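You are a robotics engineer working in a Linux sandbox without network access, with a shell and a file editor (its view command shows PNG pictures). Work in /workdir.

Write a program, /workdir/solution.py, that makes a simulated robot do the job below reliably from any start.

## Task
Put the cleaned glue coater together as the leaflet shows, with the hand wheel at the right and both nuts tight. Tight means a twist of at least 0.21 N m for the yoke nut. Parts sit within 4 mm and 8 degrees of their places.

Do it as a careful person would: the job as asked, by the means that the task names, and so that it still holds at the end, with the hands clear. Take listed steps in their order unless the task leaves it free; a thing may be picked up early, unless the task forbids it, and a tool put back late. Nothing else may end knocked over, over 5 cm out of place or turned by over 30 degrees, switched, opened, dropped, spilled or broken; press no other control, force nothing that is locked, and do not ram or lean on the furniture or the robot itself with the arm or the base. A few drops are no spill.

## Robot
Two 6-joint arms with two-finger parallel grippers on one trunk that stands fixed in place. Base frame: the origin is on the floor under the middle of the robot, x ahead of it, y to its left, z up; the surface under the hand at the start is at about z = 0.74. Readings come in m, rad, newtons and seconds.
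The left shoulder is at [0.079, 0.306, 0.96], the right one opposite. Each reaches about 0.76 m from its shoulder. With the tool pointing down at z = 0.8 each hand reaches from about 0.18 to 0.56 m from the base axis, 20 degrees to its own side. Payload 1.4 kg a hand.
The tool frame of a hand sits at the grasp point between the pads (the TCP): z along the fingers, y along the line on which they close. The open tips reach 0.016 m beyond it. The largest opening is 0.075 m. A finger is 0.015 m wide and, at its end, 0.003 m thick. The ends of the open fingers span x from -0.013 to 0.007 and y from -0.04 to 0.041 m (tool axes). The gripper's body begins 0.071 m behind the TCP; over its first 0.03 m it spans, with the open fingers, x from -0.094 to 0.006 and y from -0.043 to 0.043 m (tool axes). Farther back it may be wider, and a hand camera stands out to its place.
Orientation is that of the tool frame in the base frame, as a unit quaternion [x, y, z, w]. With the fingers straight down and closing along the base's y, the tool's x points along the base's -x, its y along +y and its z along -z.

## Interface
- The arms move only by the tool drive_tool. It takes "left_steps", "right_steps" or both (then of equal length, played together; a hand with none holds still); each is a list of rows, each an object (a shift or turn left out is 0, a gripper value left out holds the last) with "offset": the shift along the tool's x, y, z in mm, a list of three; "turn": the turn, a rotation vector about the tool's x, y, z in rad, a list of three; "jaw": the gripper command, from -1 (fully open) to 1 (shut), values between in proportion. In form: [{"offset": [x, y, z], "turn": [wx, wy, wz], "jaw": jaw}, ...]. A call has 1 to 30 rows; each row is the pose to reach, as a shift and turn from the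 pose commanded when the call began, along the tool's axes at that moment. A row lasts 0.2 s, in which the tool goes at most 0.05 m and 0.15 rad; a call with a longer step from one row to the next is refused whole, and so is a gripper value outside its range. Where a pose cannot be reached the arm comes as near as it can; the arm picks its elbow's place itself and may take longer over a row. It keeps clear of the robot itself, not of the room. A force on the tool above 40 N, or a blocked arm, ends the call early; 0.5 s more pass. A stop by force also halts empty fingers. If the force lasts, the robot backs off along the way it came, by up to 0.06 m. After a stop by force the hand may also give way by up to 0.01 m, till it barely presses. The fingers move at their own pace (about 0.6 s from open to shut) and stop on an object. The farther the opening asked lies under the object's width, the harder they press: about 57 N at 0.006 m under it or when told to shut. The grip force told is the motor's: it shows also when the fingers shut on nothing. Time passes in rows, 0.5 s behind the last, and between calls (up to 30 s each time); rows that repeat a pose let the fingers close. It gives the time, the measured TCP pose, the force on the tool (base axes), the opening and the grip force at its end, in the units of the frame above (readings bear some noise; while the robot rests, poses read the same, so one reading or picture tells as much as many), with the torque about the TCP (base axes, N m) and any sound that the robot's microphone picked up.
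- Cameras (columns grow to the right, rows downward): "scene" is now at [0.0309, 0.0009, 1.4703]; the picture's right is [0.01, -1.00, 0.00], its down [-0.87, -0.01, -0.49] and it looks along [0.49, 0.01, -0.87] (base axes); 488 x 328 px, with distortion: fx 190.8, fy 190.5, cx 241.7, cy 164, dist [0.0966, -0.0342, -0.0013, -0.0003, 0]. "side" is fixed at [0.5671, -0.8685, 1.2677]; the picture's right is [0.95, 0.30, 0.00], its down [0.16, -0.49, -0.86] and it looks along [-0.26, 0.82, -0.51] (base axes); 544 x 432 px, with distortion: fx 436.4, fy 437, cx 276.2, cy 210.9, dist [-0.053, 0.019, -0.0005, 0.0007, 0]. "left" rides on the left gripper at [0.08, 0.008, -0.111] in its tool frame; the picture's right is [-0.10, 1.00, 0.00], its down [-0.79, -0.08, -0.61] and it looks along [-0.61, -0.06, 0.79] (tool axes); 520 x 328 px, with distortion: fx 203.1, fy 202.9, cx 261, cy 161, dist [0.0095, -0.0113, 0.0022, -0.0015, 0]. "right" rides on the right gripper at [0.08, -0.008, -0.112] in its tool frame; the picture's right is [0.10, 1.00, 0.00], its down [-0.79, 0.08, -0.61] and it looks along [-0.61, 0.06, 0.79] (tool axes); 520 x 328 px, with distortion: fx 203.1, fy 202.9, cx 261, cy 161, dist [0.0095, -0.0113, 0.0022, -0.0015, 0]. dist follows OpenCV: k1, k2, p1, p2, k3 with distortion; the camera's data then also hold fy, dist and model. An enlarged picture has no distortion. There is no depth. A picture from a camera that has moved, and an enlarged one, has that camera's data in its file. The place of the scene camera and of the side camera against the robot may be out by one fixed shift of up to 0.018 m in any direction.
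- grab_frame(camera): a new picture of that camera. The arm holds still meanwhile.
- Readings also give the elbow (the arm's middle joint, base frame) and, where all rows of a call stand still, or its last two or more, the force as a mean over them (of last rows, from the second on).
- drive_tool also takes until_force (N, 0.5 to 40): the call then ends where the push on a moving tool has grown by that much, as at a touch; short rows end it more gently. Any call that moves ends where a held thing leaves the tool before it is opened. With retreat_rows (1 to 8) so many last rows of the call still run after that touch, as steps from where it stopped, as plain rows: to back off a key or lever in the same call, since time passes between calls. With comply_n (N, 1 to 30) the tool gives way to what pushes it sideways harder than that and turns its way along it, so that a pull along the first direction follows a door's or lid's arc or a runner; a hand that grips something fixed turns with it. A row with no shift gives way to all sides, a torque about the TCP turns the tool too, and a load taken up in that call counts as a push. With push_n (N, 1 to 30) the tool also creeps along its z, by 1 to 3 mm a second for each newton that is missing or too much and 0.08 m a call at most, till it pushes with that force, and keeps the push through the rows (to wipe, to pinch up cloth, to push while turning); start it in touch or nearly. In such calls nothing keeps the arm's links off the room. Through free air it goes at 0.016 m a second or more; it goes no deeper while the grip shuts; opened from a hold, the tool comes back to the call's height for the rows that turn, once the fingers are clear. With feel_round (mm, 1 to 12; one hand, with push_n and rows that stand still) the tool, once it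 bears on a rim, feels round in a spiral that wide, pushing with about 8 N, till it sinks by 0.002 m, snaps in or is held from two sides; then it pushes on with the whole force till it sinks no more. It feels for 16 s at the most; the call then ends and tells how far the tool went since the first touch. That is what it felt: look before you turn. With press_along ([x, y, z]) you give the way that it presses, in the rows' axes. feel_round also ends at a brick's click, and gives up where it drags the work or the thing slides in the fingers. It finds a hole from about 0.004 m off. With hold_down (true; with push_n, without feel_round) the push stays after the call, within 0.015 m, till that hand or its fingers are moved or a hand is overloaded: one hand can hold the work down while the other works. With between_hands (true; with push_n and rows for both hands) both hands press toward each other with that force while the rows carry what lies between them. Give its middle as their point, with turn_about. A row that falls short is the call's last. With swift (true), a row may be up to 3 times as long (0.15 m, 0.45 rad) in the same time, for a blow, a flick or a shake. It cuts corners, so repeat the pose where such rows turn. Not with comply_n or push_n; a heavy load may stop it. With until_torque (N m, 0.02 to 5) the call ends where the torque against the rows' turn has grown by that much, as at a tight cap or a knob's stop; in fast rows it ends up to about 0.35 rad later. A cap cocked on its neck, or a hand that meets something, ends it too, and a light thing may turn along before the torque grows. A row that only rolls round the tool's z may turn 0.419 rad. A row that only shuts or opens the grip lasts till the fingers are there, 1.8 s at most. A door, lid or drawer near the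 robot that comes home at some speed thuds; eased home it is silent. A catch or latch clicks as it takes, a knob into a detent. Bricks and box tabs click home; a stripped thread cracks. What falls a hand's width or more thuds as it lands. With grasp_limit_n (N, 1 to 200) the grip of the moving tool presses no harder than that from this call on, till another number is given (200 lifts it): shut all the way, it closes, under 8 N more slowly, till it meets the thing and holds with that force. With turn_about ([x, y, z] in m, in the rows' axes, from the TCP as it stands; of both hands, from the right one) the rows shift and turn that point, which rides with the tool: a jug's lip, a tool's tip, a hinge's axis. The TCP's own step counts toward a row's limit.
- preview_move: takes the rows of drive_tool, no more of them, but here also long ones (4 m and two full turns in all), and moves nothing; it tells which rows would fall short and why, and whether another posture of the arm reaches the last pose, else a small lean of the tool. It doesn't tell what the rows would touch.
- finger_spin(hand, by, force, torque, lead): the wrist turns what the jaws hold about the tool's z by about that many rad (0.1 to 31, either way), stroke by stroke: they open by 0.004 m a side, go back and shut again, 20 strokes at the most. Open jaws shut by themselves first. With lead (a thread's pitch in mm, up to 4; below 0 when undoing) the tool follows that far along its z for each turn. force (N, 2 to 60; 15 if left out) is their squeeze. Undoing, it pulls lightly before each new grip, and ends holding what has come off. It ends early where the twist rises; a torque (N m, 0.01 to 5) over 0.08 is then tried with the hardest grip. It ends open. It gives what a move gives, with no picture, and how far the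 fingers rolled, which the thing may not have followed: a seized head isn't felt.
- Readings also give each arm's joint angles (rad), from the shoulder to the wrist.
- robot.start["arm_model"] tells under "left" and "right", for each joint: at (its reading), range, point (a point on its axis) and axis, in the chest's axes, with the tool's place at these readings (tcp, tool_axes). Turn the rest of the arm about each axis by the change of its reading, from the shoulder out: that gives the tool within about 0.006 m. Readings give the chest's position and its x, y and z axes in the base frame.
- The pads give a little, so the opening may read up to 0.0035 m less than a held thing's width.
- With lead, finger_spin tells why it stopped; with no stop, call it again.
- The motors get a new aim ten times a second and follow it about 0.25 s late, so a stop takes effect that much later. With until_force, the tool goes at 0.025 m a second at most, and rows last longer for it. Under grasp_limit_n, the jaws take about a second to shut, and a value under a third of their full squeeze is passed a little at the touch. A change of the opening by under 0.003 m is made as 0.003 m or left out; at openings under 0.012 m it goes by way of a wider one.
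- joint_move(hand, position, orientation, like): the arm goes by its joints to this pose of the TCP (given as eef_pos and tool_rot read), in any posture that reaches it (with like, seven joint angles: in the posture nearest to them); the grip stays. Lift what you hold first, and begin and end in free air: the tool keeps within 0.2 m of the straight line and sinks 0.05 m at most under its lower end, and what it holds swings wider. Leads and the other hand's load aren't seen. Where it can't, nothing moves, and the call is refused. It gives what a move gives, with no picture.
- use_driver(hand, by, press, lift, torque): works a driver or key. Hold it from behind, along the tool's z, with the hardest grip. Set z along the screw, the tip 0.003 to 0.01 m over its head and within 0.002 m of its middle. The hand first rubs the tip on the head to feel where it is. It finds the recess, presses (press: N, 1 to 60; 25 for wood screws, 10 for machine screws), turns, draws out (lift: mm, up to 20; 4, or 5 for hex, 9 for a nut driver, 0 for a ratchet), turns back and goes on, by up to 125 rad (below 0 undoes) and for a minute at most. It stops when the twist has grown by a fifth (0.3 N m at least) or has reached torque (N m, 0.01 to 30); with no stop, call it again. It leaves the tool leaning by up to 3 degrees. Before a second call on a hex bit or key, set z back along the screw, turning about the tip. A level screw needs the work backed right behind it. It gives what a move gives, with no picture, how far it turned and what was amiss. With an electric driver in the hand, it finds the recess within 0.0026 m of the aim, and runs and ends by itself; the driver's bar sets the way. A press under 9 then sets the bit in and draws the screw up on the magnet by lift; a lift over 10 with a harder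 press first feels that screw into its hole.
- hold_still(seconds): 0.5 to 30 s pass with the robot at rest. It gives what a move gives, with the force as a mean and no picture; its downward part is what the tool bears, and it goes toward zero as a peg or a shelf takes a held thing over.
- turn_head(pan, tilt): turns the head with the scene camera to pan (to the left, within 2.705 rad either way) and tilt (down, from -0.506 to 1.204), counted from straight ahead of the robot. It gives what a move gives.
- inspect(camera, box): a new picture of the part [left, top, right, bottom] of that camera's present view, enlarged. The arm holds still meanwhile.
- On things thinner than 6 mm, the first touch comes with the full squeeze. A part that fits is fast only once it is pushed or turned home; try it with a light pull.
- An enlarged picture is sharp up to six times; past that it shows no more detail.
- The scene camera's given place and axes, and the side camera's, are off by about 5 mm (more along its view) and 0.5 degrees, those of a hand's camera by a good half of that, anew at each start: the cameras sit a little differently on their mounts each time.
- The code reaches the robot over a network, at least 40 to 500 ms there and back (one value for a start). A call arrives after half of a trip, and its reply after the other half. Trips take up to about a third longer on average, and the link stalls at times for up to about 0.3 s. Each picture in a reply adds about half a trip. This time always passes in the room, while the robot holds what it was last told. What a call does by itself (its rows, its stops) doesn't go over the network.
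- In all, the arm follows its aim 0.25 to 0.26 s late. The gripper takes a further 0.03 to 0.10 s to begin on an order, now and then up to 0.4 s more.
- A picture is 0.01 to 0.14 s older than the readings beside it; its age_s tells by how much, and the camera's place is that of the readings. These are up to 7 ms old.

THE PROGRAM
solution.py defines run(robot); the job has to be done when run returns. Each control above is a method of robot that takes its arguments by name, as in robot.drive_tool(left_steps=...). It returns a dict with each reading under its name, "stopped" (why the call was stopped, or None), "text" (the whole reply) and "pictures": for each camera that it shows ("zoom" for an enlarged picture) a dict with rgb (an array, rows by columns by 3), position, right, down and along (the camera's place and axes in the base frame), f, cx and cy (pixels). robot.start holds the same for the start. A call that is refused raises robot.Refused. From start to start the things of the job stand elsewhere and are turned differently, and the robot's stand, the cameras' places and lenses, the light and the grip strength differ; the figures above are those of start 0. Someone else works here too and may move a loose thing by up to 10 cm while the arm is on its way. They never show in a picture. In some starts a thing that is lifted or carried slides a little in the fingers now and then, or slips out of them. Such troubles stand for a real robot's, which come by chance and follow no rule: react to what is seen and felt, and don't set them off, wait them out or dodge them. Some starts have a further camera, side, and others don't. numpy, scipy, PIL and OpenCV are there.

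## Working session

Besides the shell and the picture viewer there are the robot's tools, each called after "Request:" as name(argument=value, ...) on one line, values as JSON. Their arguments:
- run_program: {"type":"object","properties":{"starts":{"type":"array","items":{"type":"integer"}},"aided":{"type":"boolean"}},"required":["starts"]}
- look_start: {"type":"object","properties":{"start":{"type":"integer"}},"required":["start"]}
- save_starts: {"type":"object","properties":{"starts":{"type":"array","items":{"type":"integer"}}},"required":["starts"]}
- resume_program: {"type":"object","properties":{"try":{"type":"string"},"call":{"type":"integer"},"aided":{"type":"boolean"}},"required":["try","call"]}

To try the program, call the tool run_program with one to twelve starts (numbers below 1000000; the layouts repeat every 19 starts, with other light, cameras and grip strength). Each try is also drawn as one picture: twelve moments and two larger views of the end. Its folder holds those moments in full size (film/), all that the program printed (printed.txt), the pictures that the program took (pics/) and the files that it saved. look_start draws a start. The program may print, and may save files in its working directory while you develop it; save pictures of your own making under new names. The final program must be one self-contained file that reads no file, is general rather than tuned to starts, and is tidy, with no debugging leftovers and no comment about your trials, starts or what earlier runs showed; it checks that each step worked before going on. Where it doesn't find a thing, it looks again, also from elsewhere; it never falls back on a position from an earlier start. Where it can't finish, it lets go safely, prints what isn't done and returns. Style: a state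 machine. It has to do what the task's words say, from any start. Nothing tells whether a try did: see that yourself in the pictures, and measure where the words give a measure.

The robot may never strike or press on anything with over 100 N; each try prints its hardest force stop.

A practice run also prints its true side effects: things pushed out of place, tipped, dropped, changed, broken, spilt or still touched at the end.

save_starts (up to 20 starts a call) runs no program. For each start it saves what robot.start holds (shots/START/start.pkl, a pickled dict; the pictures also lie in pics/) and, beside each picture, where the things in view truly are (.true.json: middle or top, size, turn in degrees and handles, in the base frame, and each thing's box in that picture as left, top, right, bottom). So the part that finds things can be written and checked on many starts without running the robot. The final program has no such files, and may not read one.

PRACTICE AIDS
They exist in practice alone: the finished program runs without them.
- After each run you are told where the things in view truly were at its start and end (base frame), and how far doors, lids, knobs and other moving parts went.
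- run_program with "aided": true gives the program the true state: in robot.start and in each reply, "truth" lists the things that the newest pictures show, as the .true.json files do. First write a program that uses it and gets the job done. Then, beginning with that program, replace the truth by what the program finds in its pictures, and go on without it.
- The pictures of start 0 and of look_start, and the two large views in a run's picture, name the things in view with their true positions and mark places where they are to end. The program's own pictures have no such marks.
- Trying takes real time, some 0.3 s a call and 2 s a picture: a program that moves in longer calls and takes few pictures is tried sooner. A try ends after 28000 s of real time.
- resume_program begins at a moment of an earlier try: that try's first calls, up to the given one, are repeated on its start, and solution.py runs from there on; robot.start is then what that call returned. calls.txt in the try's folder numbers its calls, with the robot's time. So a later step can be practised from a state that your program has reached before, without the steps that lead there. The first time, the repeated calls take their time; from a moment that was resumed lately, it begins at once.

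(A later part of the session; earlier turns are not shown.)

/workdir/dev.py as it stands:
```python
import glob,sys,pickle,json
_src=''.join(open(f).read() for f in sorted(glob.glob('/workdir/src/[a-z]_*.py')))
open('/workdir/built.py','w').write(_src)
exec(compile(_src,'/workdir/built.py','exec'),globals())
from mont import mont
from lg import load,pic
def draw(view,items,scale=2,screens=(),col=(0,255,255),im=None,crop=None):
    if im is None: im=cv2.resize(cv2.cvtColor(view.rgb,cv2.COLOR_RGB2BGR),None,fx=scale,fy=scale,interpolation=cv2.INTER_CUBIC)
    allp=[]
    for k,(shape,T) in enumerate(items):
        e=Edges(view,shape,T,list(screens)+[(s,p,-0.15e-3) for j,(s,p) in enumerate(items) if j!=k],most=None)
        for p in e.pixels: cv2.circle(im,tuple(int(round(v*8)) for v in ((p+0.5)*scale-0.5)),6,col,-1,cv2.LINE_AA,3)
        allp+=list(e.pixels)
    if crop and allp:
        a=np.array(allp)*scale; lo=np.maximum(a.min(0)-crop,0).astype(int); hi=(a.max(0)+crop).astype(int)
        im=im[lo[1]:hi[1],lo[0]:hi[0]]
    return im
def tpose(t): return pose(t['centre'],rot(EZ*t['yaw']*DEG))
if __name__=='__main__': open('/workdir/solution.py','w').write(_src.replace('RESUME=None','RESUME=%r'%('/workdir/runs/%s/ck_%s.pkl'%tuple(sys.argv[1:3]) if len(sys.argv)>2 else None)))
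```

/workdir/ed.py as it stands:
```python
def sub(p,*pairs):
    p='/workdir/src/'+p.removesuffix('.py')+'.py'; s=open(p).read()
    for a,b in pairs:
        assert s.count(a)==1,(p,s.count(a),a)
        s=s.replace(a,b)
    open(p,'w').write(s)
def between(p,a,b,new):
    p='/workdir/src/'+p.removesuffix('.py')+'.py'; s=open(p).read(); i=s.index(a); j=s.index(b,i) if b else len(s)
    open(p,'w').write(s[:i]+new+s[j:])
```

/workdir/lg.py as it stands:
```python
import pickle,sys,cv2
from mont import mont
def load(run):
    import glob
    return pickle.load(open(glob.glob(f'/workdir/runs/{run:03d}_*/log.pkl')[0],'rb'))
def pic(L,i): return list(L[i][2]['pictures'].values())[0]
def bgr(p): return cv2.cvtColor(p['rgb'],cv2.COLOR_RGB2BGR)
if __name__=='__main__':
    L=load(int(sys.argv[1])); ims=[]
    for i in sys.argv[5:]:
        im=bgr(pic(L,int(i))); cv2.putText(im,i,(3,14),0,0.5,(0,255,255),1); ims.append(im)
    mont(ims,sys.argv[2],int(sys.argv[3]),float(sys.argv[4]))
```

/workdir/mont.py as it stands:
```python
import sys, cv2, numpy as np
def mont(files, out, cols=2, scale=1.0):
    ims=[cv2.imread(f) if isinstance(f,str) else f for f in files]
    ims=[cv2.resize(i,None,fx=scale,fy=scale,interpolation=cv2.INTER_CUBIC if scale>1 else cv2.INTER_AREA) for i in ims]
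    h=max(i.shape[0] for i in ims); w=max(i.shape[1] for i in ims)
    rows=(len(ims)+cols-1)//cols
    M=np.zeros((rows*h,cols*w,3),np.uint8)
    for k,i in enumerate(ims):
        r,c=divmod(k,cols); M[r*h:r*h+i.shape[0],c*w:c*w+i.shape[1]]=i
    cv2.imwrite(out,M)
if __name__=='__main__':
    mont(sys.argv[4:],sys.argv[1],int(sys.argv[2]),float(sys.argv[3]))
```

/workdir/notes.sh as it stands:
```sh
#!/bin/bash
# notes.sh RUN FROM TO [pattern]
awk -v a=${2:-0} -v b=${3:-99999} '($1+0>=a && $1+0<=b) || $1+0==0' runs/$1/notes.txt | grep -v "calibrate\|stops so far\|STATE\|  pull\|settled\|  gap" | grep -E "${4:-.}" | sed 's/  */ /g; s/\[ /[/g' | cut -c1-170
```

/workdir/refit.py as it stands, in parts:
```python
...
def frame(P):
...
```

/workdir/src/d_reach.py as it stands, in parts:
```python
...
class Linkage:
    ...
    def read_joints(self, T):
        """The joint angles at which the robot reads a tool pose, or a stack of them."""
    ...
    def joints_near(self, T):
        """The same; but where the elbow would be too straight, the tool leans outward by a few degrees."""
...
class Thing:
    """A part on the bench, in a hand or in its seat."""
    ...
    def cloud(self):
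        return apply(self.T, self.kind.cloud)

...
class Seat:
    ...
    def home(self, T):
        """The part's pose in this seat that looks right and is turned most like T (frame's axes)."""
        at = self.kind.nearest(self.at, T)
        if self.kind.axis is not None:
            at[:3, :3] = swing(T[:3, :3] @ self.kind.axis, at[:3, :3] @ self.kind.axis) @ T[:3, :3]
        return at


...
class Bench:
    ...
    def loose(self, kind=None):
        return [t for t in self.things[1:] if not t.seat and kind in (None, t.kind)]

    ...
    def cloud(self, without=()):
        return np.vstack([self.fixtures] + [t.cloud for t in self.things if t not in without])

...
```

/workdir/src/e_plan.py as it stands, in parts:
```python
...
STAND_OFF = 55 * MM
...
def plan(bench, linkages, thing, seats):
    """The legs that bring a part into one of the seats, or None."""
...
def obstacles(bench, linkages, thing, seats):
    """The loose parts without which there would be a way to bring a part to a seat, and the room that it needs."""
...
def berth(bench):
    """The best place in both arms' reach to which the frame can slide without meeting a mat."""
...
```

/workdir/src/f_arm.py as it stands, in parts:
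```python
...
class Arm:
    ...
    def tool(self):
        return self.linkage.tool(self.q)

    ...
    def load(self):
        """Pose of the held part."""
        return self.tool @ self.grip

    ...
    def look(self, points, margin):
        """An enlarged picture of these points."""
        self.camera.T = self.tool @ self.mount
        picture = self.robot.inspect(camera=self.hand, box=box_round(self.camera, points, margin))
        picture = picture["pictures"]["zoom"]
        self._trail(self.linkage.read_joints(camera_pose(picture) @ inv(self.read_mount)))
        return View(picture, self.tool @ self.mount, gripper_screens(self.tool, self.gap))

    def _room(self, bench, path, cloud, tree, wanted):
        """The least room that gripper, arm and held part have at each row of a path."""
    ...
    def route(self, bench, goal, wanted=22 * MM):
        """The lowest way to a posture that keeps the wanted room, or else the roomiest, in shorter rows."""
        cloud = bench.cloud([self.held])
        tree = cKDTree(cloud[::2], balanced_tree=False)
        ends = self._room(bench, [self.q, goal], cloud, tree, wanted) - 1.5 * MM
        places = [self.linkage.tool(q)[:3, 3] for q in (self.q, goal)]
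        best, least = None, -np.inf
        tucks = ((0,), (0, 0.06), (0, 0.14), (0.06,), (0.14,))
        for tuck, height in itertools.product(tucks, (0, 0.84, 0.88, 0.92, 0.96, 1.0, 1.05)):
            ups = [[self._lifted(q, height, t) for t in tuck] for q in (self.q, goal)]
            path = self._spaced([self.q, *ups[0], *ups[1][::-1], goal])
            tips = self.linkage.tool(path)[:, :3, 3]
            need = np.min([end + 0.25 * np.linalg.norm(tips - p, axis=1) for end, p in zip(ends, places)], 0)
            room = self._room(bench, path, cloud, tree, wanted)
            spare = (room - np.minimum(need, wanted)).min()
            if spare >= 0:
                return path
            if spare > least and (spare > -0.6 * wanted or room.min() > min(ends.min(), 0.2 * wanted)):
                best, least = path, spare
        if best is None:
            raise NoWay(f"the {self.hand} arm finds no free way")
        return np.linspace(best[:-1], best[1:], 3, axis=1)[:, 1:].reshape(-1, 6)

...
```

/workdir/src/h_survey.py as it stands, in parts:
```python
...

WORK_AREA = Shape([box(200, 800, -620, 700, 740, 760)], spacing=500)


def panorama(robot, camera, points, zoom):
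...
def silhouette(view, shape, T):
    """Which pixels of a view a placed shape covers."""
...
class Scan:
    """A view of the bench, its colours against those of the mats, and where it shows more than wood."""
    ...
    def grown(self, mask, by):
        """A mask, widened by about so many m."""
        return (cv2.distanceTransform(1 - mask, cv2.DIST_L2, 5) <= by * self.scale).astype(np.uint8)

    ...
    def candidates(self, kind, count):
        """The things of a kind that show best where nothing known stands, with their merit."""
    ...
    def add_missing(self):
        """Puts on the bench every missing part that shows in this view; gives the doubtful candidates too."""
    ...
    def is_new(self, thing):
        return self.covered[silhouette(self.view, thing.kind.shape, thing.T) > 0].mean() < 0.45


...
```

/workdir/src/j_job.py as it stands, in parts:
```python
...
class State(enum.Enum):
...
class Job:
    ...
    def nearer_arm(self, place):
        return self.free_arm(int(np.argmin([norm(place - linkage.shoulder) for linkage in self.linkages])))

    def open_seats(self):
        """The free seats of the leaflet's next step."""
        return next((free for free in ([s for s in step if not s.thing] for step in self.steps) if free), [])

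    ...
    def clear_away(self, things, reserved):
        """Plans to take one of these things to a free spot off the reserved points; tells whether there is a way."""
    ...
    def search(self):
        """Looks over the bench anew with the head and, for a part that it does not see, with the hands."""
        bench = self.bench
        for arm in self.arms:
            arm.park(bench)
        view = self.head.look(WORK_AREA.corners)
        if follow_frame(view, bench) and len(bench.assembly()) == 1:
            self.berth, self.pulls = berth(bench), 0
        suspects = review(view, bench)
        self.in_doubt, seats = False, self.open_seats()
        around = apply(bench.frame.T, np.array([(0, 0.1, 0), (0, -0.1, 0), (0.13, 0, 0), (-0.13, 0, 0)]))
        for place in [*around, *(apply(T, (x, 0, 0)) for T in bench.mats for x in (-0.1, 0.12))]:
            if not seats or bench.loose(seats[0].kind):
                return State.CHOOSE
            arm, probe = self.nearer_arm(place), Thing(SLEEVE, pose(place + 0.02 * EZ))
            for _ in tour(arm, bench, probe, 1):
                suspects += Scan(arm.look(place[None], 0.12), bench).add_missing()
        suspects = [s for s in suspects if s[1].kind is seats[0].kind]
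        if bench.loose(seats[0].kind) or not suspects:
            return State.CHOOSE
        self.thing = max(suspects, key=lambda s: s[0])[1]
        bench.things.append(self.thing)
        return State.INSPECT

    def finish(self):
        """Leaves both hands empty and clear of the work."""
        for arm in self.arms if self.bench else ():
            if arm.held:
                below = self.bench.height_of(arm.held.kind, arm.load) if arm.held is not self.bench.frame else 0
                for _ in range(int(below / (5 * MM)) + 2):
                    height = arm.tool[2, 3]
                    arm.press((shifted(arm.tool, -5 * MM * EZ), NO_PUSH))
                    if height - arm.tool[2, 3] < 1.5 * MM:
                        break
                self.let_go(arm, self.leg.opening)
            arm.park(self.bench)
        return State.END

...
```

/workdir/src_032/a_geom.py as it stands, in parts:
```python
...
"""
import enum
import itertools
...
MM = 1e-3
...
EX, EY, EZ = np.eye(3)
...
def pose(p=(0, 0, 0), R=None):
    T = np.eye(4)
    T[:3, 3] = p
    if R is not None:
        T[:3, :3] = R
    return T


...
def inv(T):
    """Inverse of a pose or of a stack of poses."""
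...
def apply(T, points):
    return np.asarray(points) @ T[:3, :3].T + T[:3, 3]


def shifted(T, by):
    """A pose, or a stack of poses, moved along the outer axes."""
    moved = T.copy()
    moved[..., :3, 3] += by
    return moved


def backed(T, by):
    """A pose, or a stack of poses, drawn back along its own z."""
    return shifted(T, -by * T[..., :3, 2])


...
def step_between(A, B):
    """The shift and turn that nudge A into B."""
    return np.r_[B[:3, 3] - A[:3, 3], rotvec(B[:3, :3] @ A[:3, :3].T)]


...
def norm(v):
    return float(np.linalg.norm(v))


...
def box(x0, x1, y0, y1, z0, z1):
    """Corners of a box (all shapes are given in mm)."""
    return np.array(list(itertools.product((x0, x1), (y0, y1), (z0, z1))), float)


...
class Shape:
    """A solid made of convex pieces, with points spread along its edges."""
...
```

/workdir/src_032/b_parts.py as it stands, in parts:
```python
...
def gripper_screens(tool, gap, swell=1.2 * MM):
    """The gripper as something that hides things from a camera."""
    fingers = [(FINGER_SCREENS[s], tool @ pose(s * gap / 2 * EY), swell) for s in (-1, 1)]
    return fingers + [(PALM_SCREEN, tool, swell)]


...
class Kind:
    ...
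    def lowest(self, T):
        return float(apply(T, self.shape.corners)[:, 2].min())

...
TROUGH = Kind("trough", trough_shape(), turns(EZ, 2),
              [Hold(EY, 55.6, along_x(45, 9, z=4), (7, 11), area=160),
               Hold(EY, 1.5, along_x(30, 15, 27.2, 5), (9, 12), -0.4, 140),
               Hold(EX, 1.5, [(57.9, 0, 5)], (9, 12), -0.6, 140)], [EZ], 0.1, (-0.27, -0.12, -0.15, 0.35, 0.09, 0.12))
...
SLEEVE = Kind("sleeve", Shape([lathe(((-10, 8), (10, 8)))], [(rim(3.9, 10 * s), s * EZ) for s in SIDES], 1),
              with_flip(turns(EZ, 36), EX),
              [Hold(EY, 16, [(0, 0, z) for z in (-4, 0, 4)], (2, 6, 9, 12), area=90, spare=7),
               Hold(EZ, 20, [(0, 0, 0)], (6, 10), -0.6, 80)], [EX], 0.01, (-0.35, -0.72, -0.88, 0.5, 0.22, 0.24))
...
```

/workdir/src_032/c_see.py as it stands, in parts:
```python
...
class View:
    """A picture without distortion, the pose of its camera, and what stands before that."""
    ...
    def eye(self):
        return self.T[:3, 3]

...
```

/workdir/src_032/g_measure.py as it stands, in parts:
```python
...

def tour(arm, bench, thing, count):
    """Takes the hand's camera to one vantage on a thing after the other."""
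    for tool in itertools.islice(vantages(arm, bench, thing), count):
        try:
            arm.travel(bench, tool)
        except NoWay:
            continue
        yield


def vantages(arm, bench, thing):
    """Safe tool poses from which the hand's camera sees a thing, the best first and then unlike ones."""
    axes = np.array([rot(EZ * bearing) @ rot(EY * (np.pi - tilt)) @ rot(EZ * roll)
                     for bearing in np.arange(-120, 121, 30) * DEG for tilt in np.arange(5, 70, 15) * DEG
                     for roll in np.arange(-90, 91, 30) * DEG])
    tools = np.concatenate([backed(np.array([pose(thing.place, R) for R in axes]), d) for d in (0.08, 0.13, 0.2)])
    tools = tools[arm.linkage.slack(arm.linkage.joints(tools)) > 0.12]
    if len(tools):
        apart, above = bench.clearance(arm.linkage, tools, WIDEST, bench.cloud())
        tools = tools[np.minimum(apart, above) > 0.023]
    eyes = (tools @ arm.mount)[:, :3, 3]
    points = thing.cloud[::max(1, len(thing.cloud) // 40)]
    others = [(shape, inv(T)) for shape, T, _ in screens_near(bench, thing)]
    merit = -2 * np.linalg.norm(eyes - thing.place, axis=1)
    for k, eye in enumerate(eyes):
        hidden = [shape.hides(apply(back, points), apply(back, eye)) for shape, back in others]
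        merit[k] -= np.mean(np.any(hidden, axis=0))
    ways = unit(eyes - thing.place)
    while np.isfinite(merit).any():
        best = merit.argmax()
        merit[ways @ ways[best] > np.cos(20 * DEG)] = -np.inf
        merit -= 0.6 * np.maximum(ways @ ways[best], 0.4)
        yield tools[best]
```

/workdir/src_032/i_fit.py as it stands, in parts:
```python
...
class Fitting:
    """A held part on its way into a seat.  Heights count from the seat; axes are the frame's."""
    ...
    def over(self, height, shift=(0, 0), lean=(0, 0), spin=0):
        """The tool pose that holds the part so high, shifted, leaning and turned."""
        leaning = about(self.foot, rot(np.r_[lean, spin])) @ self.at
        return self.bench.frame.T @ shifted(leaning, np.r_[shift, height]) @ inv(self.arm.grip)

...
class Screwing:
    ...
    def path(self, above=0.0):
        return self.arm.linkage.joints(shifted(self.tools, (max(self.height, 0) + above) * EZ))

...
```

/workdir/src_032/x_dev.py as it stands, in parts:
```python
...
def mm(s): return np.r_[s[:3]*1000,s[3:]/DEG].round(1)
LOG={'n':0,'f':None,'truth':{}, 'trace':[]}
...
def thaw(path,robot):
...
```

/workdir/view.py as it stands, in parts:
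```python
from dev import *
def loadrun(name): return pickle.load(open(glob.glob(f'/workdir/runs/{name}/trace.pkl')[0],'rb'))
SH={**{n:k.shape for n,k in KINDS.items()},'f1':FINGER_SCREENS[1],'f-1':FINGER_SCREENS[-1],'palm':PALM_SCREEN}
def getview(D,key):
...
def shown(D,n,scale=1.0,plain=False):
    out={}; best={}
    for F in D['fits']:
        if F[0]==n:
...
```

```bash
cd /workdir; sed -i 's/^import enum$/import copy\nimport enum/' src/a_geom.py; sed -i 's/room.min() > min(ends.min(), 0.2 \* wanted)/room.min() > min(ends.min(), wanted - 18 * MM)/' src/f_arm.py; python3 dev.py; cat > /tmp/t8.py <<'EOF'
import sys; sys.path.insert(0,'/workdir')
from view import *
job,st,_=thaw('runs/032_start54/ck_91.pkl',None); b=job.bench; th=b.loose(TROUGH)[0]
for k in range(4):
    t0=time.time(); legs,w=plan(b,job.linkages,th,job.steps[0])
    if legs: print('plan',len(legs),w); break
    ob,res=obstacles(b,job.linkages,th,job.steps[0]); print([(t.kind.name,t.place) for t in ob],time.time()-t0)
    if not job.clear_away(ob,res): print('no clear'); break
    print(job.thing.kind.name,'->',job.leg.goal.T[:3,3]); job.thing.T=job.leg.goal.T
for run in ('032_start54','032_start51','032_start46','032_start36','032_start40'):
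    ck=sorted(int(f.split('_')[-1][:-4]) for f in glob.glob(f'runs/{run}/ck_*'))[1]
    job,st,_=thaw(f'runs/{run}/ck_{ck}.pkl',None); print(run,job.bench.frame.place,berth(job.bench)[:3,3],job.bench.front)
for run,ck in (('032_start40',316),('032_start40',874)):
    job,st,_=thaw(f'runs/{run}/ck_{ck}.pkl',None)
    a=job.arm; leg=job.leg; b=job.bench
    if a.held: T=shifted(leg.leave,leg.goal.seat.clear*EZ)
    else: T=backed(leg.take,STAND_OFF); a.opening=leg.opening
    p=a.route(b,a.linkage.joints_near(T)); cloud=b.cloud([a.held]); print(len(p),(a._room(b,p,cloud,cKDTree(cloud[::2]),0.022)*1000).round(0))
job,st,_=thaw('runs/032_start51/ck_214.pkl',None); a=job.arm; leg=job.leg; seat=leg.goal.seat
F=Fitting.__new__(Fitting); F.arm,F.bench,F.seat=a,job.bench,seat
F.at=seat.home(inv(job.bench.frame.T)@leg.leave@a.grip); F.foot=np.r_[F.at[:2,3],seat.kind.lowest(F.at)]
T=F.over(seat.clear); q=a.linkage.joints_near(T); print(q,mm(step_between(T,a.linkage.tool(q))))
EOF
cat > /tmp/t10.py <<'EOF'
import sys; sys.path.insert(0,'/workdir')
from view import *
LOG['f']=sys.stdout
job,st,_=thaw('runs/032_start51/ck_604.pkl',None); b=job.bench
ims=[]
for f in sorted(glob.glob('runs/032_start51/pics/*_zoom.png'))[-8:]:
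    j=json.load(open(f[:-3]+'json')); j['rgb']=cv2.imread(f)[...,::-1].copy()
    v=View(j); a=job.arms[int(v.eye[1]>0.05)]; tool=v.T@inv(a.read_mount); q=a.linkage.read_joints(tool); tool=a.linkage.tool(q)
    v=View(j,tool@a.mount,gripper_screens(tool,0.04)); n=len(b.things); t0=time.time()
    sc=Scan(v,b); u=sc.unknown.copy(); sc.add_missing(); print(f,time.time()-t0); del b.things[n:]
    ims+=[v.rgb[...,::-1],np.dstack([(sc.odd*u*200+u*50).astype(np.uint8)]*3)]
mont(ims,'v/a.png',4,0.6)
EOF
export OMP_NUM_THREADS=1; python3 /tmp/t8.py > /tmp/o1 2>&1 & python3 /tmp/t10.py 2>&1 | awk '!/candidate/ || $5>0.4' | cut -c1-120; wait; cat /tmp/o1
```

```text
0   candidate middle bearing 0.54 0.59 0.12 0.03 [ 0.451 -0.148  0.768]
runs/032_start51/pics/673_zoom.png 9.207358598709106
0   candidate middle bearing 0.69 0.43 0.77 0.24 [ 0.801 -0.054  0.756]
0   candidate middle bearing 0.47 0.42 0.31 0.2 [ 0.704 -0.115  0.766]
0   candidate middle bearing 0.47 0.41 0.53 0.6 [ 0.834 -0.199  0.756]
0   candidate middle bearing 0.67 0.67 0.35 0.34 [ 0.356 -0.289  0.761]
0   candidate middle bearing 0.51 0.82 0.01 0.14 [ 0.683 -0.14   0.77 ]
0   candidate middle bearing 0.45 0.48 0.23 0.28 [ 0.721 -0.001  0.756]
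0   candidate middle bearing 0.54 0.6 0.21 0.33 [ 0.41  -0.392  0.769]
0   candidate middle bearing 0.76 0.74 0.36 0.32 [ 0.353 -0.317  0.761]
0 found middle bearing 0.76 [ 0.353 -0.317  0.761]
runs/032_start51/pics/676_zoom.png 5.247361183166504
0   candidate middle bearing 0.49 0.41 0.45 0.3 [0.414 0.154 0.759]
0   candidate middle bearing 0.8 0.61 0.38 0.0 [ 0.792 -0.054  0.75 ]
0   candidate middle bearing 0.58 0.68 0.21 0.6 [ 0.408 -0.364  0.769]
0   candidate middle bearing 0.49 0.41 0.45 0.3 [0.415 0.154 0.759]
0   candidate middle bearing 0.62 0.77 0.17 0.43 [ 0.404 -0.36   0.77 ]
0 found middle bearing 0.8 [ 0.792 -0.054  0.75 ]
/workdir/built.py:2386: RuntimeWarning: Mean of empty slice.
  spill = (self.odd * self.unknown)[around > self.grown(cover, 2 * MM)].mean()
  ret = ret.dtype.type(ret / rcount)
runs/032_start51/pics/678_zoom.png 4.278506278991699
0   candidate middle bearing nan 0.36 0.06 nan [0.546 0.037 0.775]
0   candidate middle bearing nan 0.0 0.02 nan [ 0.627 -0.138  0.77 ]
0   candidate middle bearing nan 0.48 0.15 nan [ 0.578 -0.396  0.758]
0   candidate middle bearing nan 0.41 0.25 nan [0.719 0.109 0.755]
0   candidate middle bearing nan 0.0 0.02 nan [ 0.627 -0.138  0.77 ]
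0   candidate middle bearing nan 0.42 0.17 nan [ 0.481 -0.405  0.76 ]
0   candidate middle bearing nan 0.47 0.2 nan [ 0.556 -0.495  0.75 ]
0   candidate middle bearing nan 0.59 0.21 nan [ 0.644 -0.485  0.752]
0   candidate middle bearing nan 0.0 0.01 nan [ 0.624 -0.134  0.77 ]
0   candidate middle bearing nan 0.48 0.16 nan [ 0.493 -0.351  0.764]
0   candidate middle bearing nan 0.25 0.18 nan [ 0.78  -0.173  0.756]
0   candidate middle bearing nan 0.47 0.2 nan [ 0.556 -0.495  0.75 ]
runs/032_start51/pics/681_zoom.png 5.7455339431762695
0   candidate middle bearing 0.42 0.42 0.23 0.21 [ 0.683 -0.14   0.76 ]
0   candidate middle bearing 0.71 0.74 0.2 0.26 [ 0.406 -0.357  0.77 ]
0   candidate middle bearing 0.71 0.74 0.2 0.26 [ 0.407 -0.358  0.769]
0   candidate middle bearing 0.49 0.35 0.55 0.26 [ 0.801 -0.242  0.764]
0   candidate middle bearing 0.48 0.57 0.11 0.07 [ 0.533 -0.247  0.77 ]
0   candidate middle bearing 0.71 0.75 0.2 0.26 [ 0.407 -0.358  0.769]
0   candidate middle bearing 0.6 0.42 0.53 0.16 [ 0.789 -0.07   0.749]
0   candidate middle bearing 0.44 0.49 0.16 0.15 [ 0.791 -0.12   0.75 ]
0 found middle bearing 0.71 [ 0.407 -0.358  0.769]
runs/032_start51/pics/684_zoom.png 6.439296245574951
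0   candidate middle bearing 0.61 0.7 0.11 0.07 [ 0.782 -0.398  0.761]
0   candidate middle bearing 0.47 0.39 0.21 0.05 [ 0.705 -0.205  0.765]
0   candidate middle bearing 0.48 0.68 0.07 0.14 [ 0.792 -0.413  0.761]
0   candidate middle bearing 0.58 0.71 0.08 0.04 [ 0.822 -0.306  0.761]
0   candidate middle bearing 0.52 0.67 0.08 0.06 [ 0.759 -0.389  0.761]
0   candidate middle bearing 0.48 0.39 0.22 0.05 [ 0.704 -0.205  0.765]
runs/032_start51/pics/686_zoom.png 4.129284381866455
0   candidate middle bearing 0.73 0.53 0.67 0.26 [0.796 0.102 0.75 ]
0   candidate middle bearing 0.54 0.38 0.73 0.43 [0.802 0.062 0.756]
0   candidate middle bearing 0.44 0.49 0.31 0.6 [ 0.861 -0.103  0.75 ]
0   candidate middle bearing 0.91 0.72 0.62 0.24 [0.797 0.115 0.75 ]
0 found middle bearing 0.91 [0.797 0.115 0.75 ]
runs/032_start51/pics/689_zoom.png 1.5912318229675293
0   candidate middle bearing 0.43 0.52 0.12 0.07 [0.607 0.368 0.765]
0   candidate middle bearing 0.53 0.44 0.2 0.0 [0.811 0.16  0.765]
0   candidate middle bearing 0.51 0.35 0.32 0.0 [0.788 0.137 0.755]
runs/032_start51/pics/691_zoom.png 4.823348045349121
[('sleeve', array([ 0.436, -0.165,  0.759])), ('feed table', array([0.409, 0.23 , 0.773])), ('lower bearing', array([ 0.509, -0.165,  0.757])), ('upper bearing', array([ 0.455, -0.26 ,  0.761])), ('steel roller', array([0.523, 0.324, 0.777])), ('middle bearing', array([ 0.445, -0.3  ,  0.77 ]))] 3.0488672256469727
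sleeve -> [ 0.4  -0.1   0.75]
[('feed table', array([0.409, 0.23 , 0.773])), ('lower bearing', array([ 0.509, -0.165,  0.757])), ('upper bearing', array([ 0.455, -0.26 ,  0.761])), ('steel roller', array([0.523, 0.324, 0.777])), ('middle bearing', array([ 0.445, -0.3  ,  0.77 ]))] 2.498491048812866
feed table -> [0.4   0.56  0.765]
plan 3 -10.666046261042355
032_start54 [0.571 0.008 0.74 ] [0.471 0.018 0.74 ] [ 1.     0.    -0.359]
032_start51 [ 0.573 -0.021  0.74 ] [0.473 0.029 0.74 ] [ 1.    -0.017 -0.356]
032_start46 [ 0.555 -0.04   0.74 ] [ 0.475 -0.02   0.74 ] [ 1.     0.    -0.365]
032_start36 [ 0.586 -0.019  0.74 ] [ 0.476 -0.029  0.74 ] [ 1.     0.017 -0.364]
032_start40 [0.521 0.027 0.74 ] [0.391 0.027 0.74 ] [ 1.     0.    -0.254]
80 [25. 25. 25. 25. 25. 25. 25. 23. 22. 22. 23. 25. 24. 23. 24. 25. 25. 25. 25. 25. 25. 25. 25. 25. 25. 25. 25. 25. 25. 25. 25. 25. 25. 25. 25. 25. 25. 25. 25. 25. 25. 25. 25. 25. 25. 25. 25. 25. 25.
 25. 25. 25. 25. 25. 25. 25. 25. 25. 25. 25. 25. 25. 25. 25. 25. 25. 25. 25. 25. 25. 25. 25. 25. 22. 19. 17. 16. 16. 16. 15.]
62 [ 6.  6.  8.  7.  9. 16. 14. 14. 15. 20. 25. 25. 25. 25. 25. 25. 25. 25. 25. 25. 25. 25. 25. 25. 25. 25. 25. 25. 25. 25. 25. 25. 25. 23. 20. 20. 20. 18. 18. 24. 25. 25. 25. 25. 25. 25. 25. 25. 25.
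 25. 25. 25. 25. 25. 25. 23. 20. 19. 18. 16. 15. 15.]
[0.321 1.125 0.602 1.117 0.881 1.973] [ 0.  -0.  -0.   0.5 -0.9 -0.8]
```

View /workdir/v/a.png

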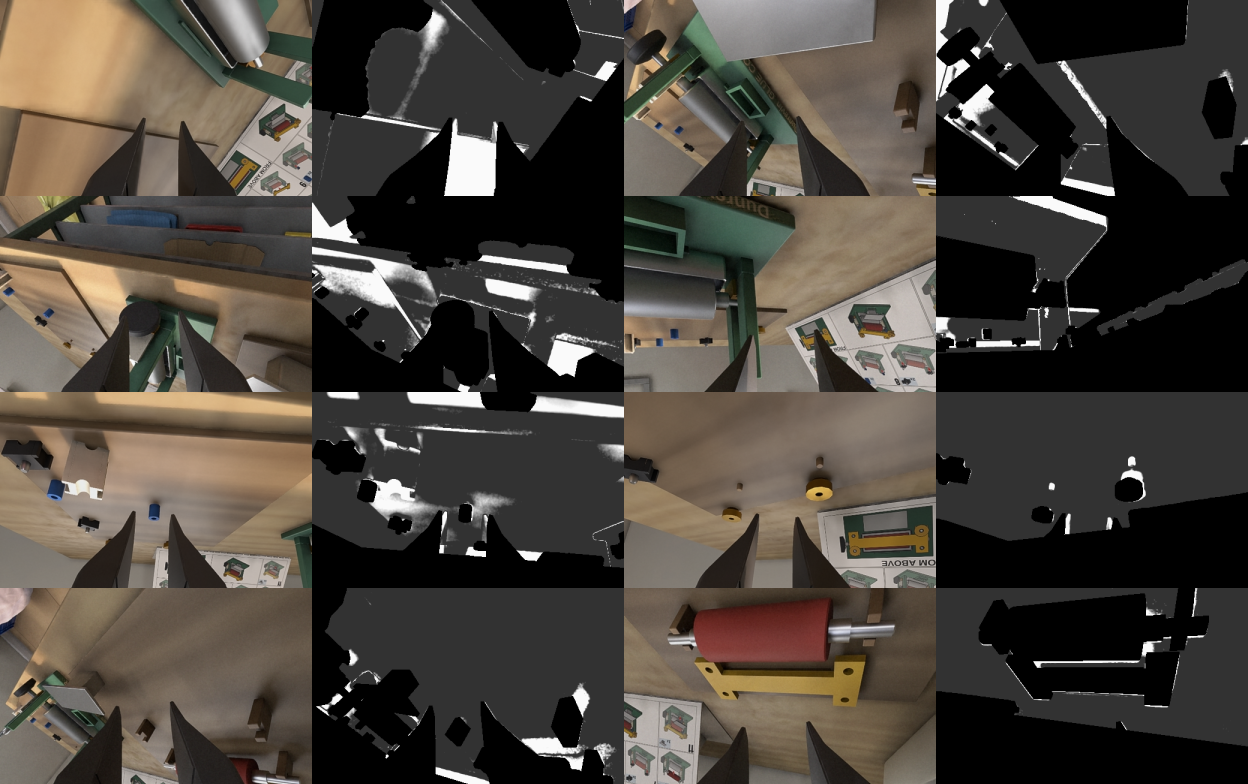

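```bash
cd /workdir; cat > /tmp/e5.py <<'EOF'
import sys; sys.path.insert(0,'/workdir')
from ed import *
between('j_job','''        self.in_doubt, seats = False, self.open_seats()
''','''    def finish(self):''','''        self.in_doubt, seats = False, self.open_seats()
        if not seats or bench.loose(seats[0].kind):
            return State.CHOOSE
        kind = seats[0].kind
        suspects = [(merit, thing) for merit, thing in suspects if thing.kind is kind]
        around = apply(bench.frame.T, np.array([(0, 0.1, 0), (0, -0.1, 0), (0.13, 0, 0), (-0.13, 0, 0)]))
        for place in [*around, *(apply(T, (x, 0, 0)) for T in bench.mats for x in (-0.1, 0.12))]:
            arm = self.nearer_arm(place)
            for _ in tour(arm, bench, Thing(SLEEVE, pose(place + 0.02 * EZ)), 1, steep=3):
                scan = Scan(arm.look(place[None], 0.12), bench)
                scan.unknown *= silhouette(scan.view, SEARCH_AREA, pose(place))
                suspects += [found for found in scan.candidates(kind, 1) if scan.is_new(found[1])]
            if any(merit > 0.72 for merit, _ in suspects):
                break
        if not suspects:
            return State.CHOOSE
        self.thing = max(suspects, key=lambda s: s[0])[1]
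        bench.things.append(self.thing)
        return State.INSPECT

''')
sub('h_survey',
('''spacing=500)
''','''spacing=500)
SEARCH_AREA = Shape([box(-130, 130, -130, 130, 0, 20)], spacing=500)
'''),
('''                spill = (self.odd * self.unknown)[around > self.grown(cover, 2 * MM)].mean()
''','''                border = around > self.grown(cover, 2 * MM)
                spill = (self.odd * self.unknown)[border].mean() if border.any() else 1.0
'''))
sub('g_measure',
('def tour(arm, bench, thing, count):','def tour(arm, bench, thing, count, steep=0):'),
('vantages(arm, bench, thing), count)','vantages(arm, bench, thing, steep), count)'),
('''def vantages(arm, bench, thing):
    """Safe tool poses from which the hand's camera sees a thing, the best first and then unlike ones."""''',
'''def vantages(arm, bench, thing, steep):
    """Safe tool poses from which the hand's camera sees a thing, the best first and then unlike ones.

    steep is the worth of standing high above it.
    """'''),
('''    merit = -2 * np.linalg.norm(eyes - thing.place, axis=1)
''','''    merit = steep * eyes[:, 2] - 2 * np.linalg.norm(eyes - thing.place, axis=1)
'''))
EOF
python3 /tmp/e5.py; python3 dev.py; ./notes.sh 032_start46 533 725 | grep -v "grip 0\|frame 0\|   at\| at " | head -30;  ./notes.sh 032_start46 1030 1085 | grep -v "grip 0\|frame 0\| at " | tail -22; ./notes.sh 032_start46 1085 1270 "nut|TROUB|STROKE" | tr '\n' ';'
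```

```text
533 TRUE upper bearing [-78. 2. 98.] -1.0 0
533 TRUE upper bearing [79. -0. 98.] -1.0 0
533 PLAN sleeve 1 right 16.0 -3.43 18.36 19.99
535 take sleeve 0.96 [1.5 -0.4 1.8 1.6 1. -0.7]
548 descend [-0.254 -0.248 10.691]
555 stir [0. 0.] [-0.014 -0.275 4.096] [-0.16 -1.173 0.025]
568 stir [-0.516 -0.473] [-0.802 -0.834 4.3 ] [-0.927 -0.778 -1.622]
581 catch [-2.5 -0. ] [0. 0.] [2.898 -2.024 -2.224]
588 stir [0.738 -0.962] [1.031 -1.112 2.966] [0.802 -1.579 0.31 ]
602 stir [-1.379 0.244] [-0.28 0.537 2.509] [-0.274 0.767 -1.807]
609 depth [0.357 -2.258 -3.678] [0.1 -0.3 -0.5]
619 catch [2.5 0. ] [0. 0.] [-1.927 -1.61 -2.632]
622 depth [-4.067 0.39 0.805] [0.2 -0.5 -0.6]
629 stir [-0.445 -1.656] [-0.726 -1.272 3.592] [-0.948 -1.703 0.829]
642 stir [-0.853 1.644] [-1.479 1.065 3.909] [-0.976 2.686 -1.381]
658 catch [-2.5 -0. ] [0. 0.] [0.507 -1.166 -2.36 ]
664 stir [-1.941 -0.801] [-2.315 -0.923 3.809] [-1.999 0.364 -1.413]
676 stir [0.939 2.005] [0.604 2.06 3.862] [1.697 0.32 -1.734]
685 depth [-1.248 -0.402 -0.602] [0.3 -0.3 1. ]
693 catch [2.5 0. ] [0. 0.] [1.977 -2.304 0.345]
700 stir [-2.097 1.217] [-1.651 1.117 3.484] [-1.422 -0.03 0.225]
713 stir [2.465 0.541] [2.508 1.075 2.813] [2.508 0.383 -2.036]
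718 depth [0.61 -0.607 -3.913] [-0.1 -0.8 -0.8]
719 TROUBLE the sleeve does not go in
725 set down [-1.8 -1. -0.7 -0.1 0.4 -0. ]
1030 nut 0.69 7.38
1034 turn 13 0.27 7.38 [1.7 4.7 6.6 -0. -0.9 1.8]
1038 turn 13 0.13 7.04 [1. 2.2 8.7 -1. -0.7 1.4]
1042 turn 13 0.12 6.7 [2.2 3.4 11.2 -0.4 -1.5 1.4]
1045 nut 0.57 6.66
1048 turn 13 0.04 6.66 [4.6 6.2 24.9 1.1 -2.9 1.3]
1052 turn 13 -0.02 6.32 [2.9 4.7 18.4 0.4 -1.9 1.2]
1057 turn 13 -0.04 5.98 [1.7 8.1 11.5 1.6 -1.3 1.2]
1060 nut 0.62 5.69
1064 turn 13 -0.07 5.69 [5.9 7.4 25.9 1.7 -3.1 0.9]
1067 TROUBLE the nut is not between the fingers
1085 STROKES 0 8 30.03
1085 STROKES 0 8 30.03;1088 nut 0.58 5.26;1103 nut 0.72 4.83;1117 nut 0.66 4.08;1131 nut 0.65 3.76;1145 nut 0.67 3.1;1159 nut 0.69 2.78;1169 nut 0.56 2.35;1175 nut 0.55 1.89;1181 nut 0.65 1.8;1187 nut 0.61 1.72;1193 nut 0.64 1.48;1199 nut 0.54 1.37;1205 nut 0.63 1.33;1211 nut 0.66 1.0;1219 nut 0.71 0.83;1228 nut 0.67 0.65;1237 nut 0.75 0.66;1247 nut 0.66 0.48;1256 nut 0.73 0.28;1265 nut 0.82 0.11;1267 TROUBLE the nut is not between the fingers;
```

```bash
cd /workdir; cat jl.py; ./notes.sh 032_start46 1020 1031 STROKE; python3 jl.py 032_start46 1044 1053 | cut -c1-200; ./notes.sh 032_start46 1255 1330 | grep -v "frame 0" | head -40
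```

```text
import pickle,sys,numpy as np
np.set_printoptions(precision=0,suppress=True,linewidth=200,floatmode='fixed')
d=pickle.load(open(f'/workdir/runs/{sys.argv[1]}/trace.pkl','rb'))
f=lambda v:' '.join('%4.0f'%x for x in v*1000)
last=None
for n,hand,q0,path,aim,q,lag,held,y,free,push in d['follow']:
    if int(sys.argv[2])<=n<=int(sys.argv[3]):
        if last is None: print('lag',f(lag[0]),'|',f(lag[1]),' q',np.round(q,2).tolist())
        last=1
        print(n,'F' if free else 'P',len(path),'want',f(path[-1]-q0),'| miss',f(q-path[-1]),'| aim-q',f(aim-q-y))
1027 STROKES 0 14 39.9
lag   -6  -33  -22    3  -14  -12 |   10   22   -1   25    9    9  q [0.41, 0.94, 0.79, 0.82, 1.01, -0.75]
1045 F 16 want -247  -32   75  -94 -1135 -1690 | miss    1  -32   22  -18    1    3 | aim-q   -7   -1  -23   21  -15  -15
1047 P 13 want  236   94 -150  115 1119 1678 | miss    5  -32  -17  -17    6  -23 | aim-q    5   61   -4   53   -3   31
1049 F 16 want -242  -79  156 -139 -1128 -1683 | miss   -2  -24   10   -9   -2   -6 | aim-q   -4   -9  -17   18  -13   -8
1051 P 13 want  239   85 -141  108 1127 1688 | miss    5  -18  -25   -2    6  -23 | aim-q    5   47    2   40   -2   32
1053 F 16 want -244  -73  149 -130 -1128 -1681 | miss    1   16  -19   25   -2   -7 | aim-q    1    6   11    5   -0   -7
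1256 nut 0.73 0.28
1259 turn 2 0.02 0.28 [-5.3 -3.1 -7.7 -1.4 2.1 1.2]
1260 turn 4 -0.01 0.28 [-2.3 -1.7 0.9 -0.5 0.9 1.1]
1261 turn 6 -0.01 0.28 [-1.6 0.4 1.3 0. 0.3 1.3]
1262 turn 7 -0.01 0.28 [-0.3 0.1 1.7 0.6 -0.6 1.2]
1265 nut 0.82 0.11
1267 TROUBLE the nut is not between the fingers
1287 STROKES 1 11 40.28
1290 nut 0.83 -0.03
1294 turn 2 0.06 -0.03 [6.9 -4. 2.8 -1.2 -1.5 0.9]
1295 turn 4 0.08 -0.03 [6. -5.6 1.8 -1.4 -1.1 0.8]
1296 turn 6 0.04 -0.03 [4.8 -7.6 2.4 -1.7 -1. 0.2]
1297 turn 8 0.11 -0.03 [3.7 -8.8 1.8 -1.5 -0.9 0.2]
1298 turn 10 0.23 -0.03 [2.4 -10.2 1.9 -1.6 -0.8 0.2]
1301 nut 0.78 0.12
1304 turn 2 0.13 0.12 [1.7 -0.3 6.4 -0.7 -0.6 1.2]
1305 turn 4 0.25 0.12 [1.4 -1.6 6.9 -0.8 -0.4 1.6]
1306 turn 5 0.39 0.12 [1. -2. 5.6 -0.8 -0.2 2.1]
1307 turn 6 0.55 0.12 [0.6 -2.6 6. -0.6 0. 2.6]
1310 nut 0.72 -0.09
1313 turn 2 0.64 -0.09 [2. -1. -1.3 -0.4 -0.2 3.2]
1316 nut 0.85 -0.09
1317 STROKES 0 21 9.71
1322 nut 0.89 -0.02
1326 turn 2 0.55 -0.02 [4.2 -4.3 2.6 -1.1 -0.8 3.3]
1329 nut 0.75 -0.7
1330 PLAN feed table 1 left 44.0 -4.27 19.36 18.99
```

```bash
cd /workdir; ./notes.sh 032_start46 600 622; ./notes.sh 032_start46 745 782 | head -20; python3 view.py 032_start46 3 1.0 -608 -621 -717; for r in runs/03[12]_*; do awk -v r=$r '/PLAN/{k=$3; n=0} /  stir|  catch/{n++} /  down|STATE CHECK/{if(n>2) printf "%s:%s=%d ",substr(r,6),k,n; n=0} /does not go in/{printf "%s:%s=FAIL ",substr(r,6),k}' $r/notes.txt; done
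```

```text
602 stir [-1.379 0.244] [-0.28 0.537 2.509] [-0.274 0.767 -1.807]
603 at [-3.241 1.137] [-2.858 -1.248 -1.904] -1.98
604 at [1.517 0.623] [-0.451 -0.882 -1.322] 1.24
605 at [-4.911 0.806] [-2.755 -1.574 -2.321] -2.01
606 at [1.208 -2.975] [1.118 -3.352 -5.937] 0.31
608 grip 0.33 5.24 [-0.1 -0. -0. -0. 0.1 0. ]
609 frame 0.64 [-1.1 0.6 -1.6 0. 0.4 0. ]
609 depth [0.357 -2.258 -3.678] [0.1 -0.3 -0.5]
611 grip 0.72 145.88 [-0.2 -0. 0.2 0.2 -0.6 -0.1]
612 frame 0.68 [1.7 -1.7 1.6 -0. -0.1 -0.2]
619 catch [2.5 0. ] [0. 0.] [-1.927 -1.61 -2.632]
621 grip 0.71 48.31 [0. 0.1 0. -0. 0. 0. ]
622 frame 0.63 [-2. 1.9 -1.8 -0.1 0. 0.3]
622 depth [-4.067 0.39 0.805] [0.2 -0.5 -0.6]
745 follow frame 0.72 [-1.1 0. -1.2 0.1 0.2 -0.2]
745 PLAN sleeve 1 right 16.0 -4.13 18.54 19.99
748 take sleeve 0.96 [-2.6 -0.1 0. 1.6 1. -0. ]
752 grip 0.74 401.39 [-0.7 -0.1 0.9 0.1 0.8 -0.1]
754 grip 0.72 329.22 [-0.1 -0.1 0.1 0.2 -0. -0.1]
755 frame 0.62 [0.2 0.4 0.8 0.2 0. -0.4]
759 descend [-0.829 -0.959 12.587]
760 grip 0.67 240.23 [0.1 0.2 -0.1 -0.5 0.1 0.2]
761 frame 0.62 [-2.1 1.6 -2.5 0.1 0.2 0.4]
764 stir [0. 0.] [0.054 0.243 4.33 ] [-0.201 -0.262 1.248]
765 at [-1.862 0.892] [-2.532 0.657 0.239] -0.5
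766 at [2.895 0.379] [-0.304 -0.474 -4.766] 0.43
768 grip 0.69 16.76 [-0.1 0.1 -0. -0. 0.1 0. ]
769 frame 0.67 [0.6 -0.8 1.5 0. -0.1 -0.1]
769 depth [0.528 -0.263 -6.457] [-0.3 -0.1 -0.6]
770 down 0.0 [0.452 -2.19 -0.979]
777 frame 0.62 [-2. 2.5 0. 0.4 0.1 -0.1]
781 frame 0.6 [0.4 -0.3 0.4 0.2 -0. -0.2]
781 CHECK sleeve 0.91 836.71 [0.6 0.5 0.4 -0.2 0.5 0.3] 0.23
782 TRUE spring sleeve [79. 0. 111.] 67.0 0
031_start1:lower=3 031_start1:middle=3 031_start1:sleeve=8 031_start24:upper=3 031_start29:middle=3 031_start3:sleeve=5 031_start31:lower=3 031_start31:sleeve=5 031_start33:lower=3 031_start34:lower=6 031_start34:middle=3 031_start34:upper=3 031_start35:middle=3 031_start36:middle=FAIL 031_start36:middle=5 031_start9:upper=4 032_start36:trough=FAIL 032_start36:middle=3 032_start36:middle=FAIL 032_start40:sleeve=5 032_start42:sleeve=4 032_start43:middle=6 032_start43:sleeve=3 032_start45:trough=3 032_start45:middle=3 032_start46:sleeve=FAIL 032_start49:sleeve=3 032_start55:trough=3 032_start55:lower=3 032_start55:sleeve=3 
```

View /workdir/v/a.png

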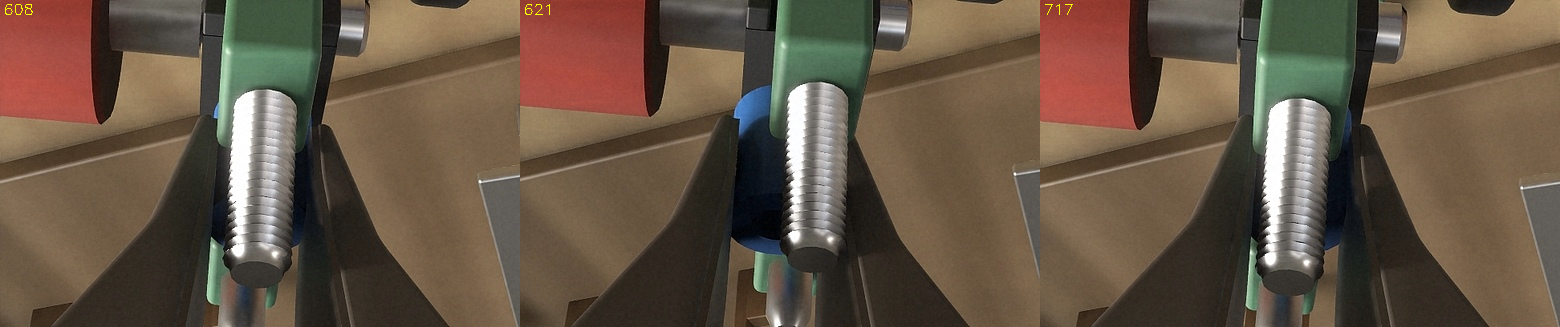

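```bash
cd /workdir; ./notes.sh 032_start36 0 9999 "PLAN|TROUBLE|catch|depth|stir" | awk '/PLAN/{p=$0; buf=""} {buf=buf"\n"$0} /TROUBLE/{print buf}' | cut -c1-100 | head -48; ./notes.sh 032_start49 0 9999 | grep -B7 "TROUBLE" | cut -c1-120; ./notes.sh 032_start45 0 9999 | grep -B4 "TROUBLE"| cut -c1-220
```

```text
92 PLAN trough 1 left 55.6 -5.06 24.58 24.79
118 catch [3. 3.] [2.4 -1.5] [-7.684 -4.634 -1.56 ]
121 depth [-8.042 -6.023 0.55 ] [1.6 -1.9 1. ]
131 catch [3. -3.] [-1. -0.625] [-6.083 3.7 -0.936]
134 depth [-7.145 4.257 -0.727] [-2.6 -0.8 0.1]
144 catch [-3. 3.] [1. 0.625] [-4.948 0.611 -2.066]
147 depth [-4.674 0.4 -2.593] [-0.4 -1.1 -0.2]
157 catch [-3. 3.] [1. 0.625] [-3.332 1.994 0.446]
167 catch [3. 3.] [1. -0.625] [-9.172 -5.984 2.822]
176 catch [-3. 3.] [2.4 1.5] [-3.355 -1.407 0.493]
186 catch [3. 3.] [0. 0.] [-6.66 -2.804 0.889]
196 catch [3. -3.] [-1. -0.625] [-9.027 5.641 0.233]
203 catch [3. 3.] [1. -0.625] [-8.383 -5.556 2.864]
210 catch [3. -3.] [-1. -0.625] [-9.557 7.755 -0.037]
218 catch [-3. 3.] [1. 0.625] [-2.543 0.073 -1.624]
221 depth [-3.369 0.182 -2.097] [-0.6 -0.7 -0.1]
231 catch [-3. 3.] [1. 0.625] [-0.958 -1.189 -1.472]
234 depth [-1.167 -2.048 -0.834] [0.4 -1. 0.5]
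241 catch [-3. -3.] [-1. 0.625] [-1.993 3.063 -1.313]
244 depth [-2.487 2.522 -0.656] [-1.4 0.1 0. ]
254 catch [-3. 3.] [1. 0.625] [-0.738 0.471 -0.515]
255 TROUBLE the trough does not go in

513 PLAN middle bearing 1 right 20.0 -3.85 44.96 44.56
536 stir [0. 0.] [-0.227 -0.517 4.116] [0.036 -0.287 -1.059]
552 catch [3. -3.] [-4.5 9. ] [-0.899 0.192 -3.712]
555 depth [-3.998 1.118 -1.659] [1. -0.1 -0.7]
563 stir [0.087 0.986] [-0.735 1.338 0.261] [-0.077 1.821 -0.804]
579 catch [-3. 3.] [4.5 -9. ] [3.006 -0.14 -3.493]
582 depth [1.124 -1.161 -1.33 ] [2.2 0.3 0.7]
590 stir [-1.379 0.244] [-1.878 0.91 1.888] [-0.5 1.934 -2.786]
599 depth [-0.38 4.587 -10.65 ] [-0.7 2.4 0.3]
609 catch [3. 3.] [4.5 9. ] [-0.475 -1.604 -3.642]
612 depth [-3.306 -1.608 -1.671] [2.5 0.1 0.3]
620 stir [-0.445 -1.656] [1.977 0.364 -0.377] [2.747 -0.244 -2.087]
636 catch [-3. -3.] [-4.5 -9. ] [2.077 -0.588 -3.654]
639 depth [0.171 -0.905 -1.061] [1. -0.2 0.3]
647 stir [1.86 -0.68] [1.492 0.045 2.422] [1.839 -1.145 -1.883]
663 catch [3. -3.] [-4.5 9. ] [-2.297 2.36 -3.567]
666 depth [-3.175 -0.977 -1.104] [0.3 -0.5 -0.5]
674 stir [0.939 2.005] [-0.128 0.685 5.923] [0.717 -0.466 -1.368]
690 catch [-3. 3.] [4.5 -9. ] [3.592 -0.536 -3.558]
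693 depth [1.411 -1.17 -1.183] [2.1 0.3 0.8]
698 stir [-2.097 1.217] [-2.726 1.439 3.389] [-2.115 1.493 -2.995]
706 depth [-0.737 6.654 -5.517] [-0.8 0.2 -1.1]
716 catch [3. 3.] [4.5 9. ] [0.356 -2.644 -3.049]
719 depth [-3.283 -1.401 -1.644] [3.1 0.3 0.6]
917 nut 0.85 0.66
921 turn 2 0.03 0.66 [-4.1 -1.1 -2. -0.1 1. 0.7]
922 turn 4 0.82 0.66 [-3.1 -0.8 -1.8 0.1 1.7 5.9]
925 frame 0.76 [-0.5 0.2 0.1 0.2 0.1 0.1]
925 nut 0.75 0.37
926 PLAN feed table 1 left 44.0 -3.88 18.86 18.73
928 take feed table 0.88 [-2. 2.2 -0.4 0.8 -0.2 0.4]
933 TROUBLE the feed table does not sit right in the fingers
--
991 stir [0. 0.] [-1.221 -0.975 0.521] [2.273 0.256 -0.058]
992 at [-1.862 0.892] [-0.095 -1.005 -1.685] -0.95
993 at [2.895 0.379] [0.665 -0.62 -6.542] 0.7
995 grip 0.8 776.32 [0.1 -0.1 -0.2 0.2 -0.3 0.1]
996 frame 0.74 [1.5 0.4 0.9 0.3 -0.2 -0. ]
996 depth [0.412 -0.75 -6.381] [-0.9 0. -1.1]
997 down 4.0 [-0.08 -1.12 5.865]
1003 TROUBLE something is in the right arm's way
1067 grip 0.72 548.61 [-0.7 0.1 -0.1 0.1 -3.4 -0.3]
1068 set down [-2.6 -0.8 -3.9 -0.2 1. 0.3]
1071 PLAN feed table 1 left 44.0 -3.86 53.16 16.95
1072 TEXT left hand out of reach, approached as far as the arm can: row 30 (row 30: the arm would meet the robot's body; short by 0.008 m and 0.14 rad)
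1072 TROUBLE the left arm was stopped: out of reach
```

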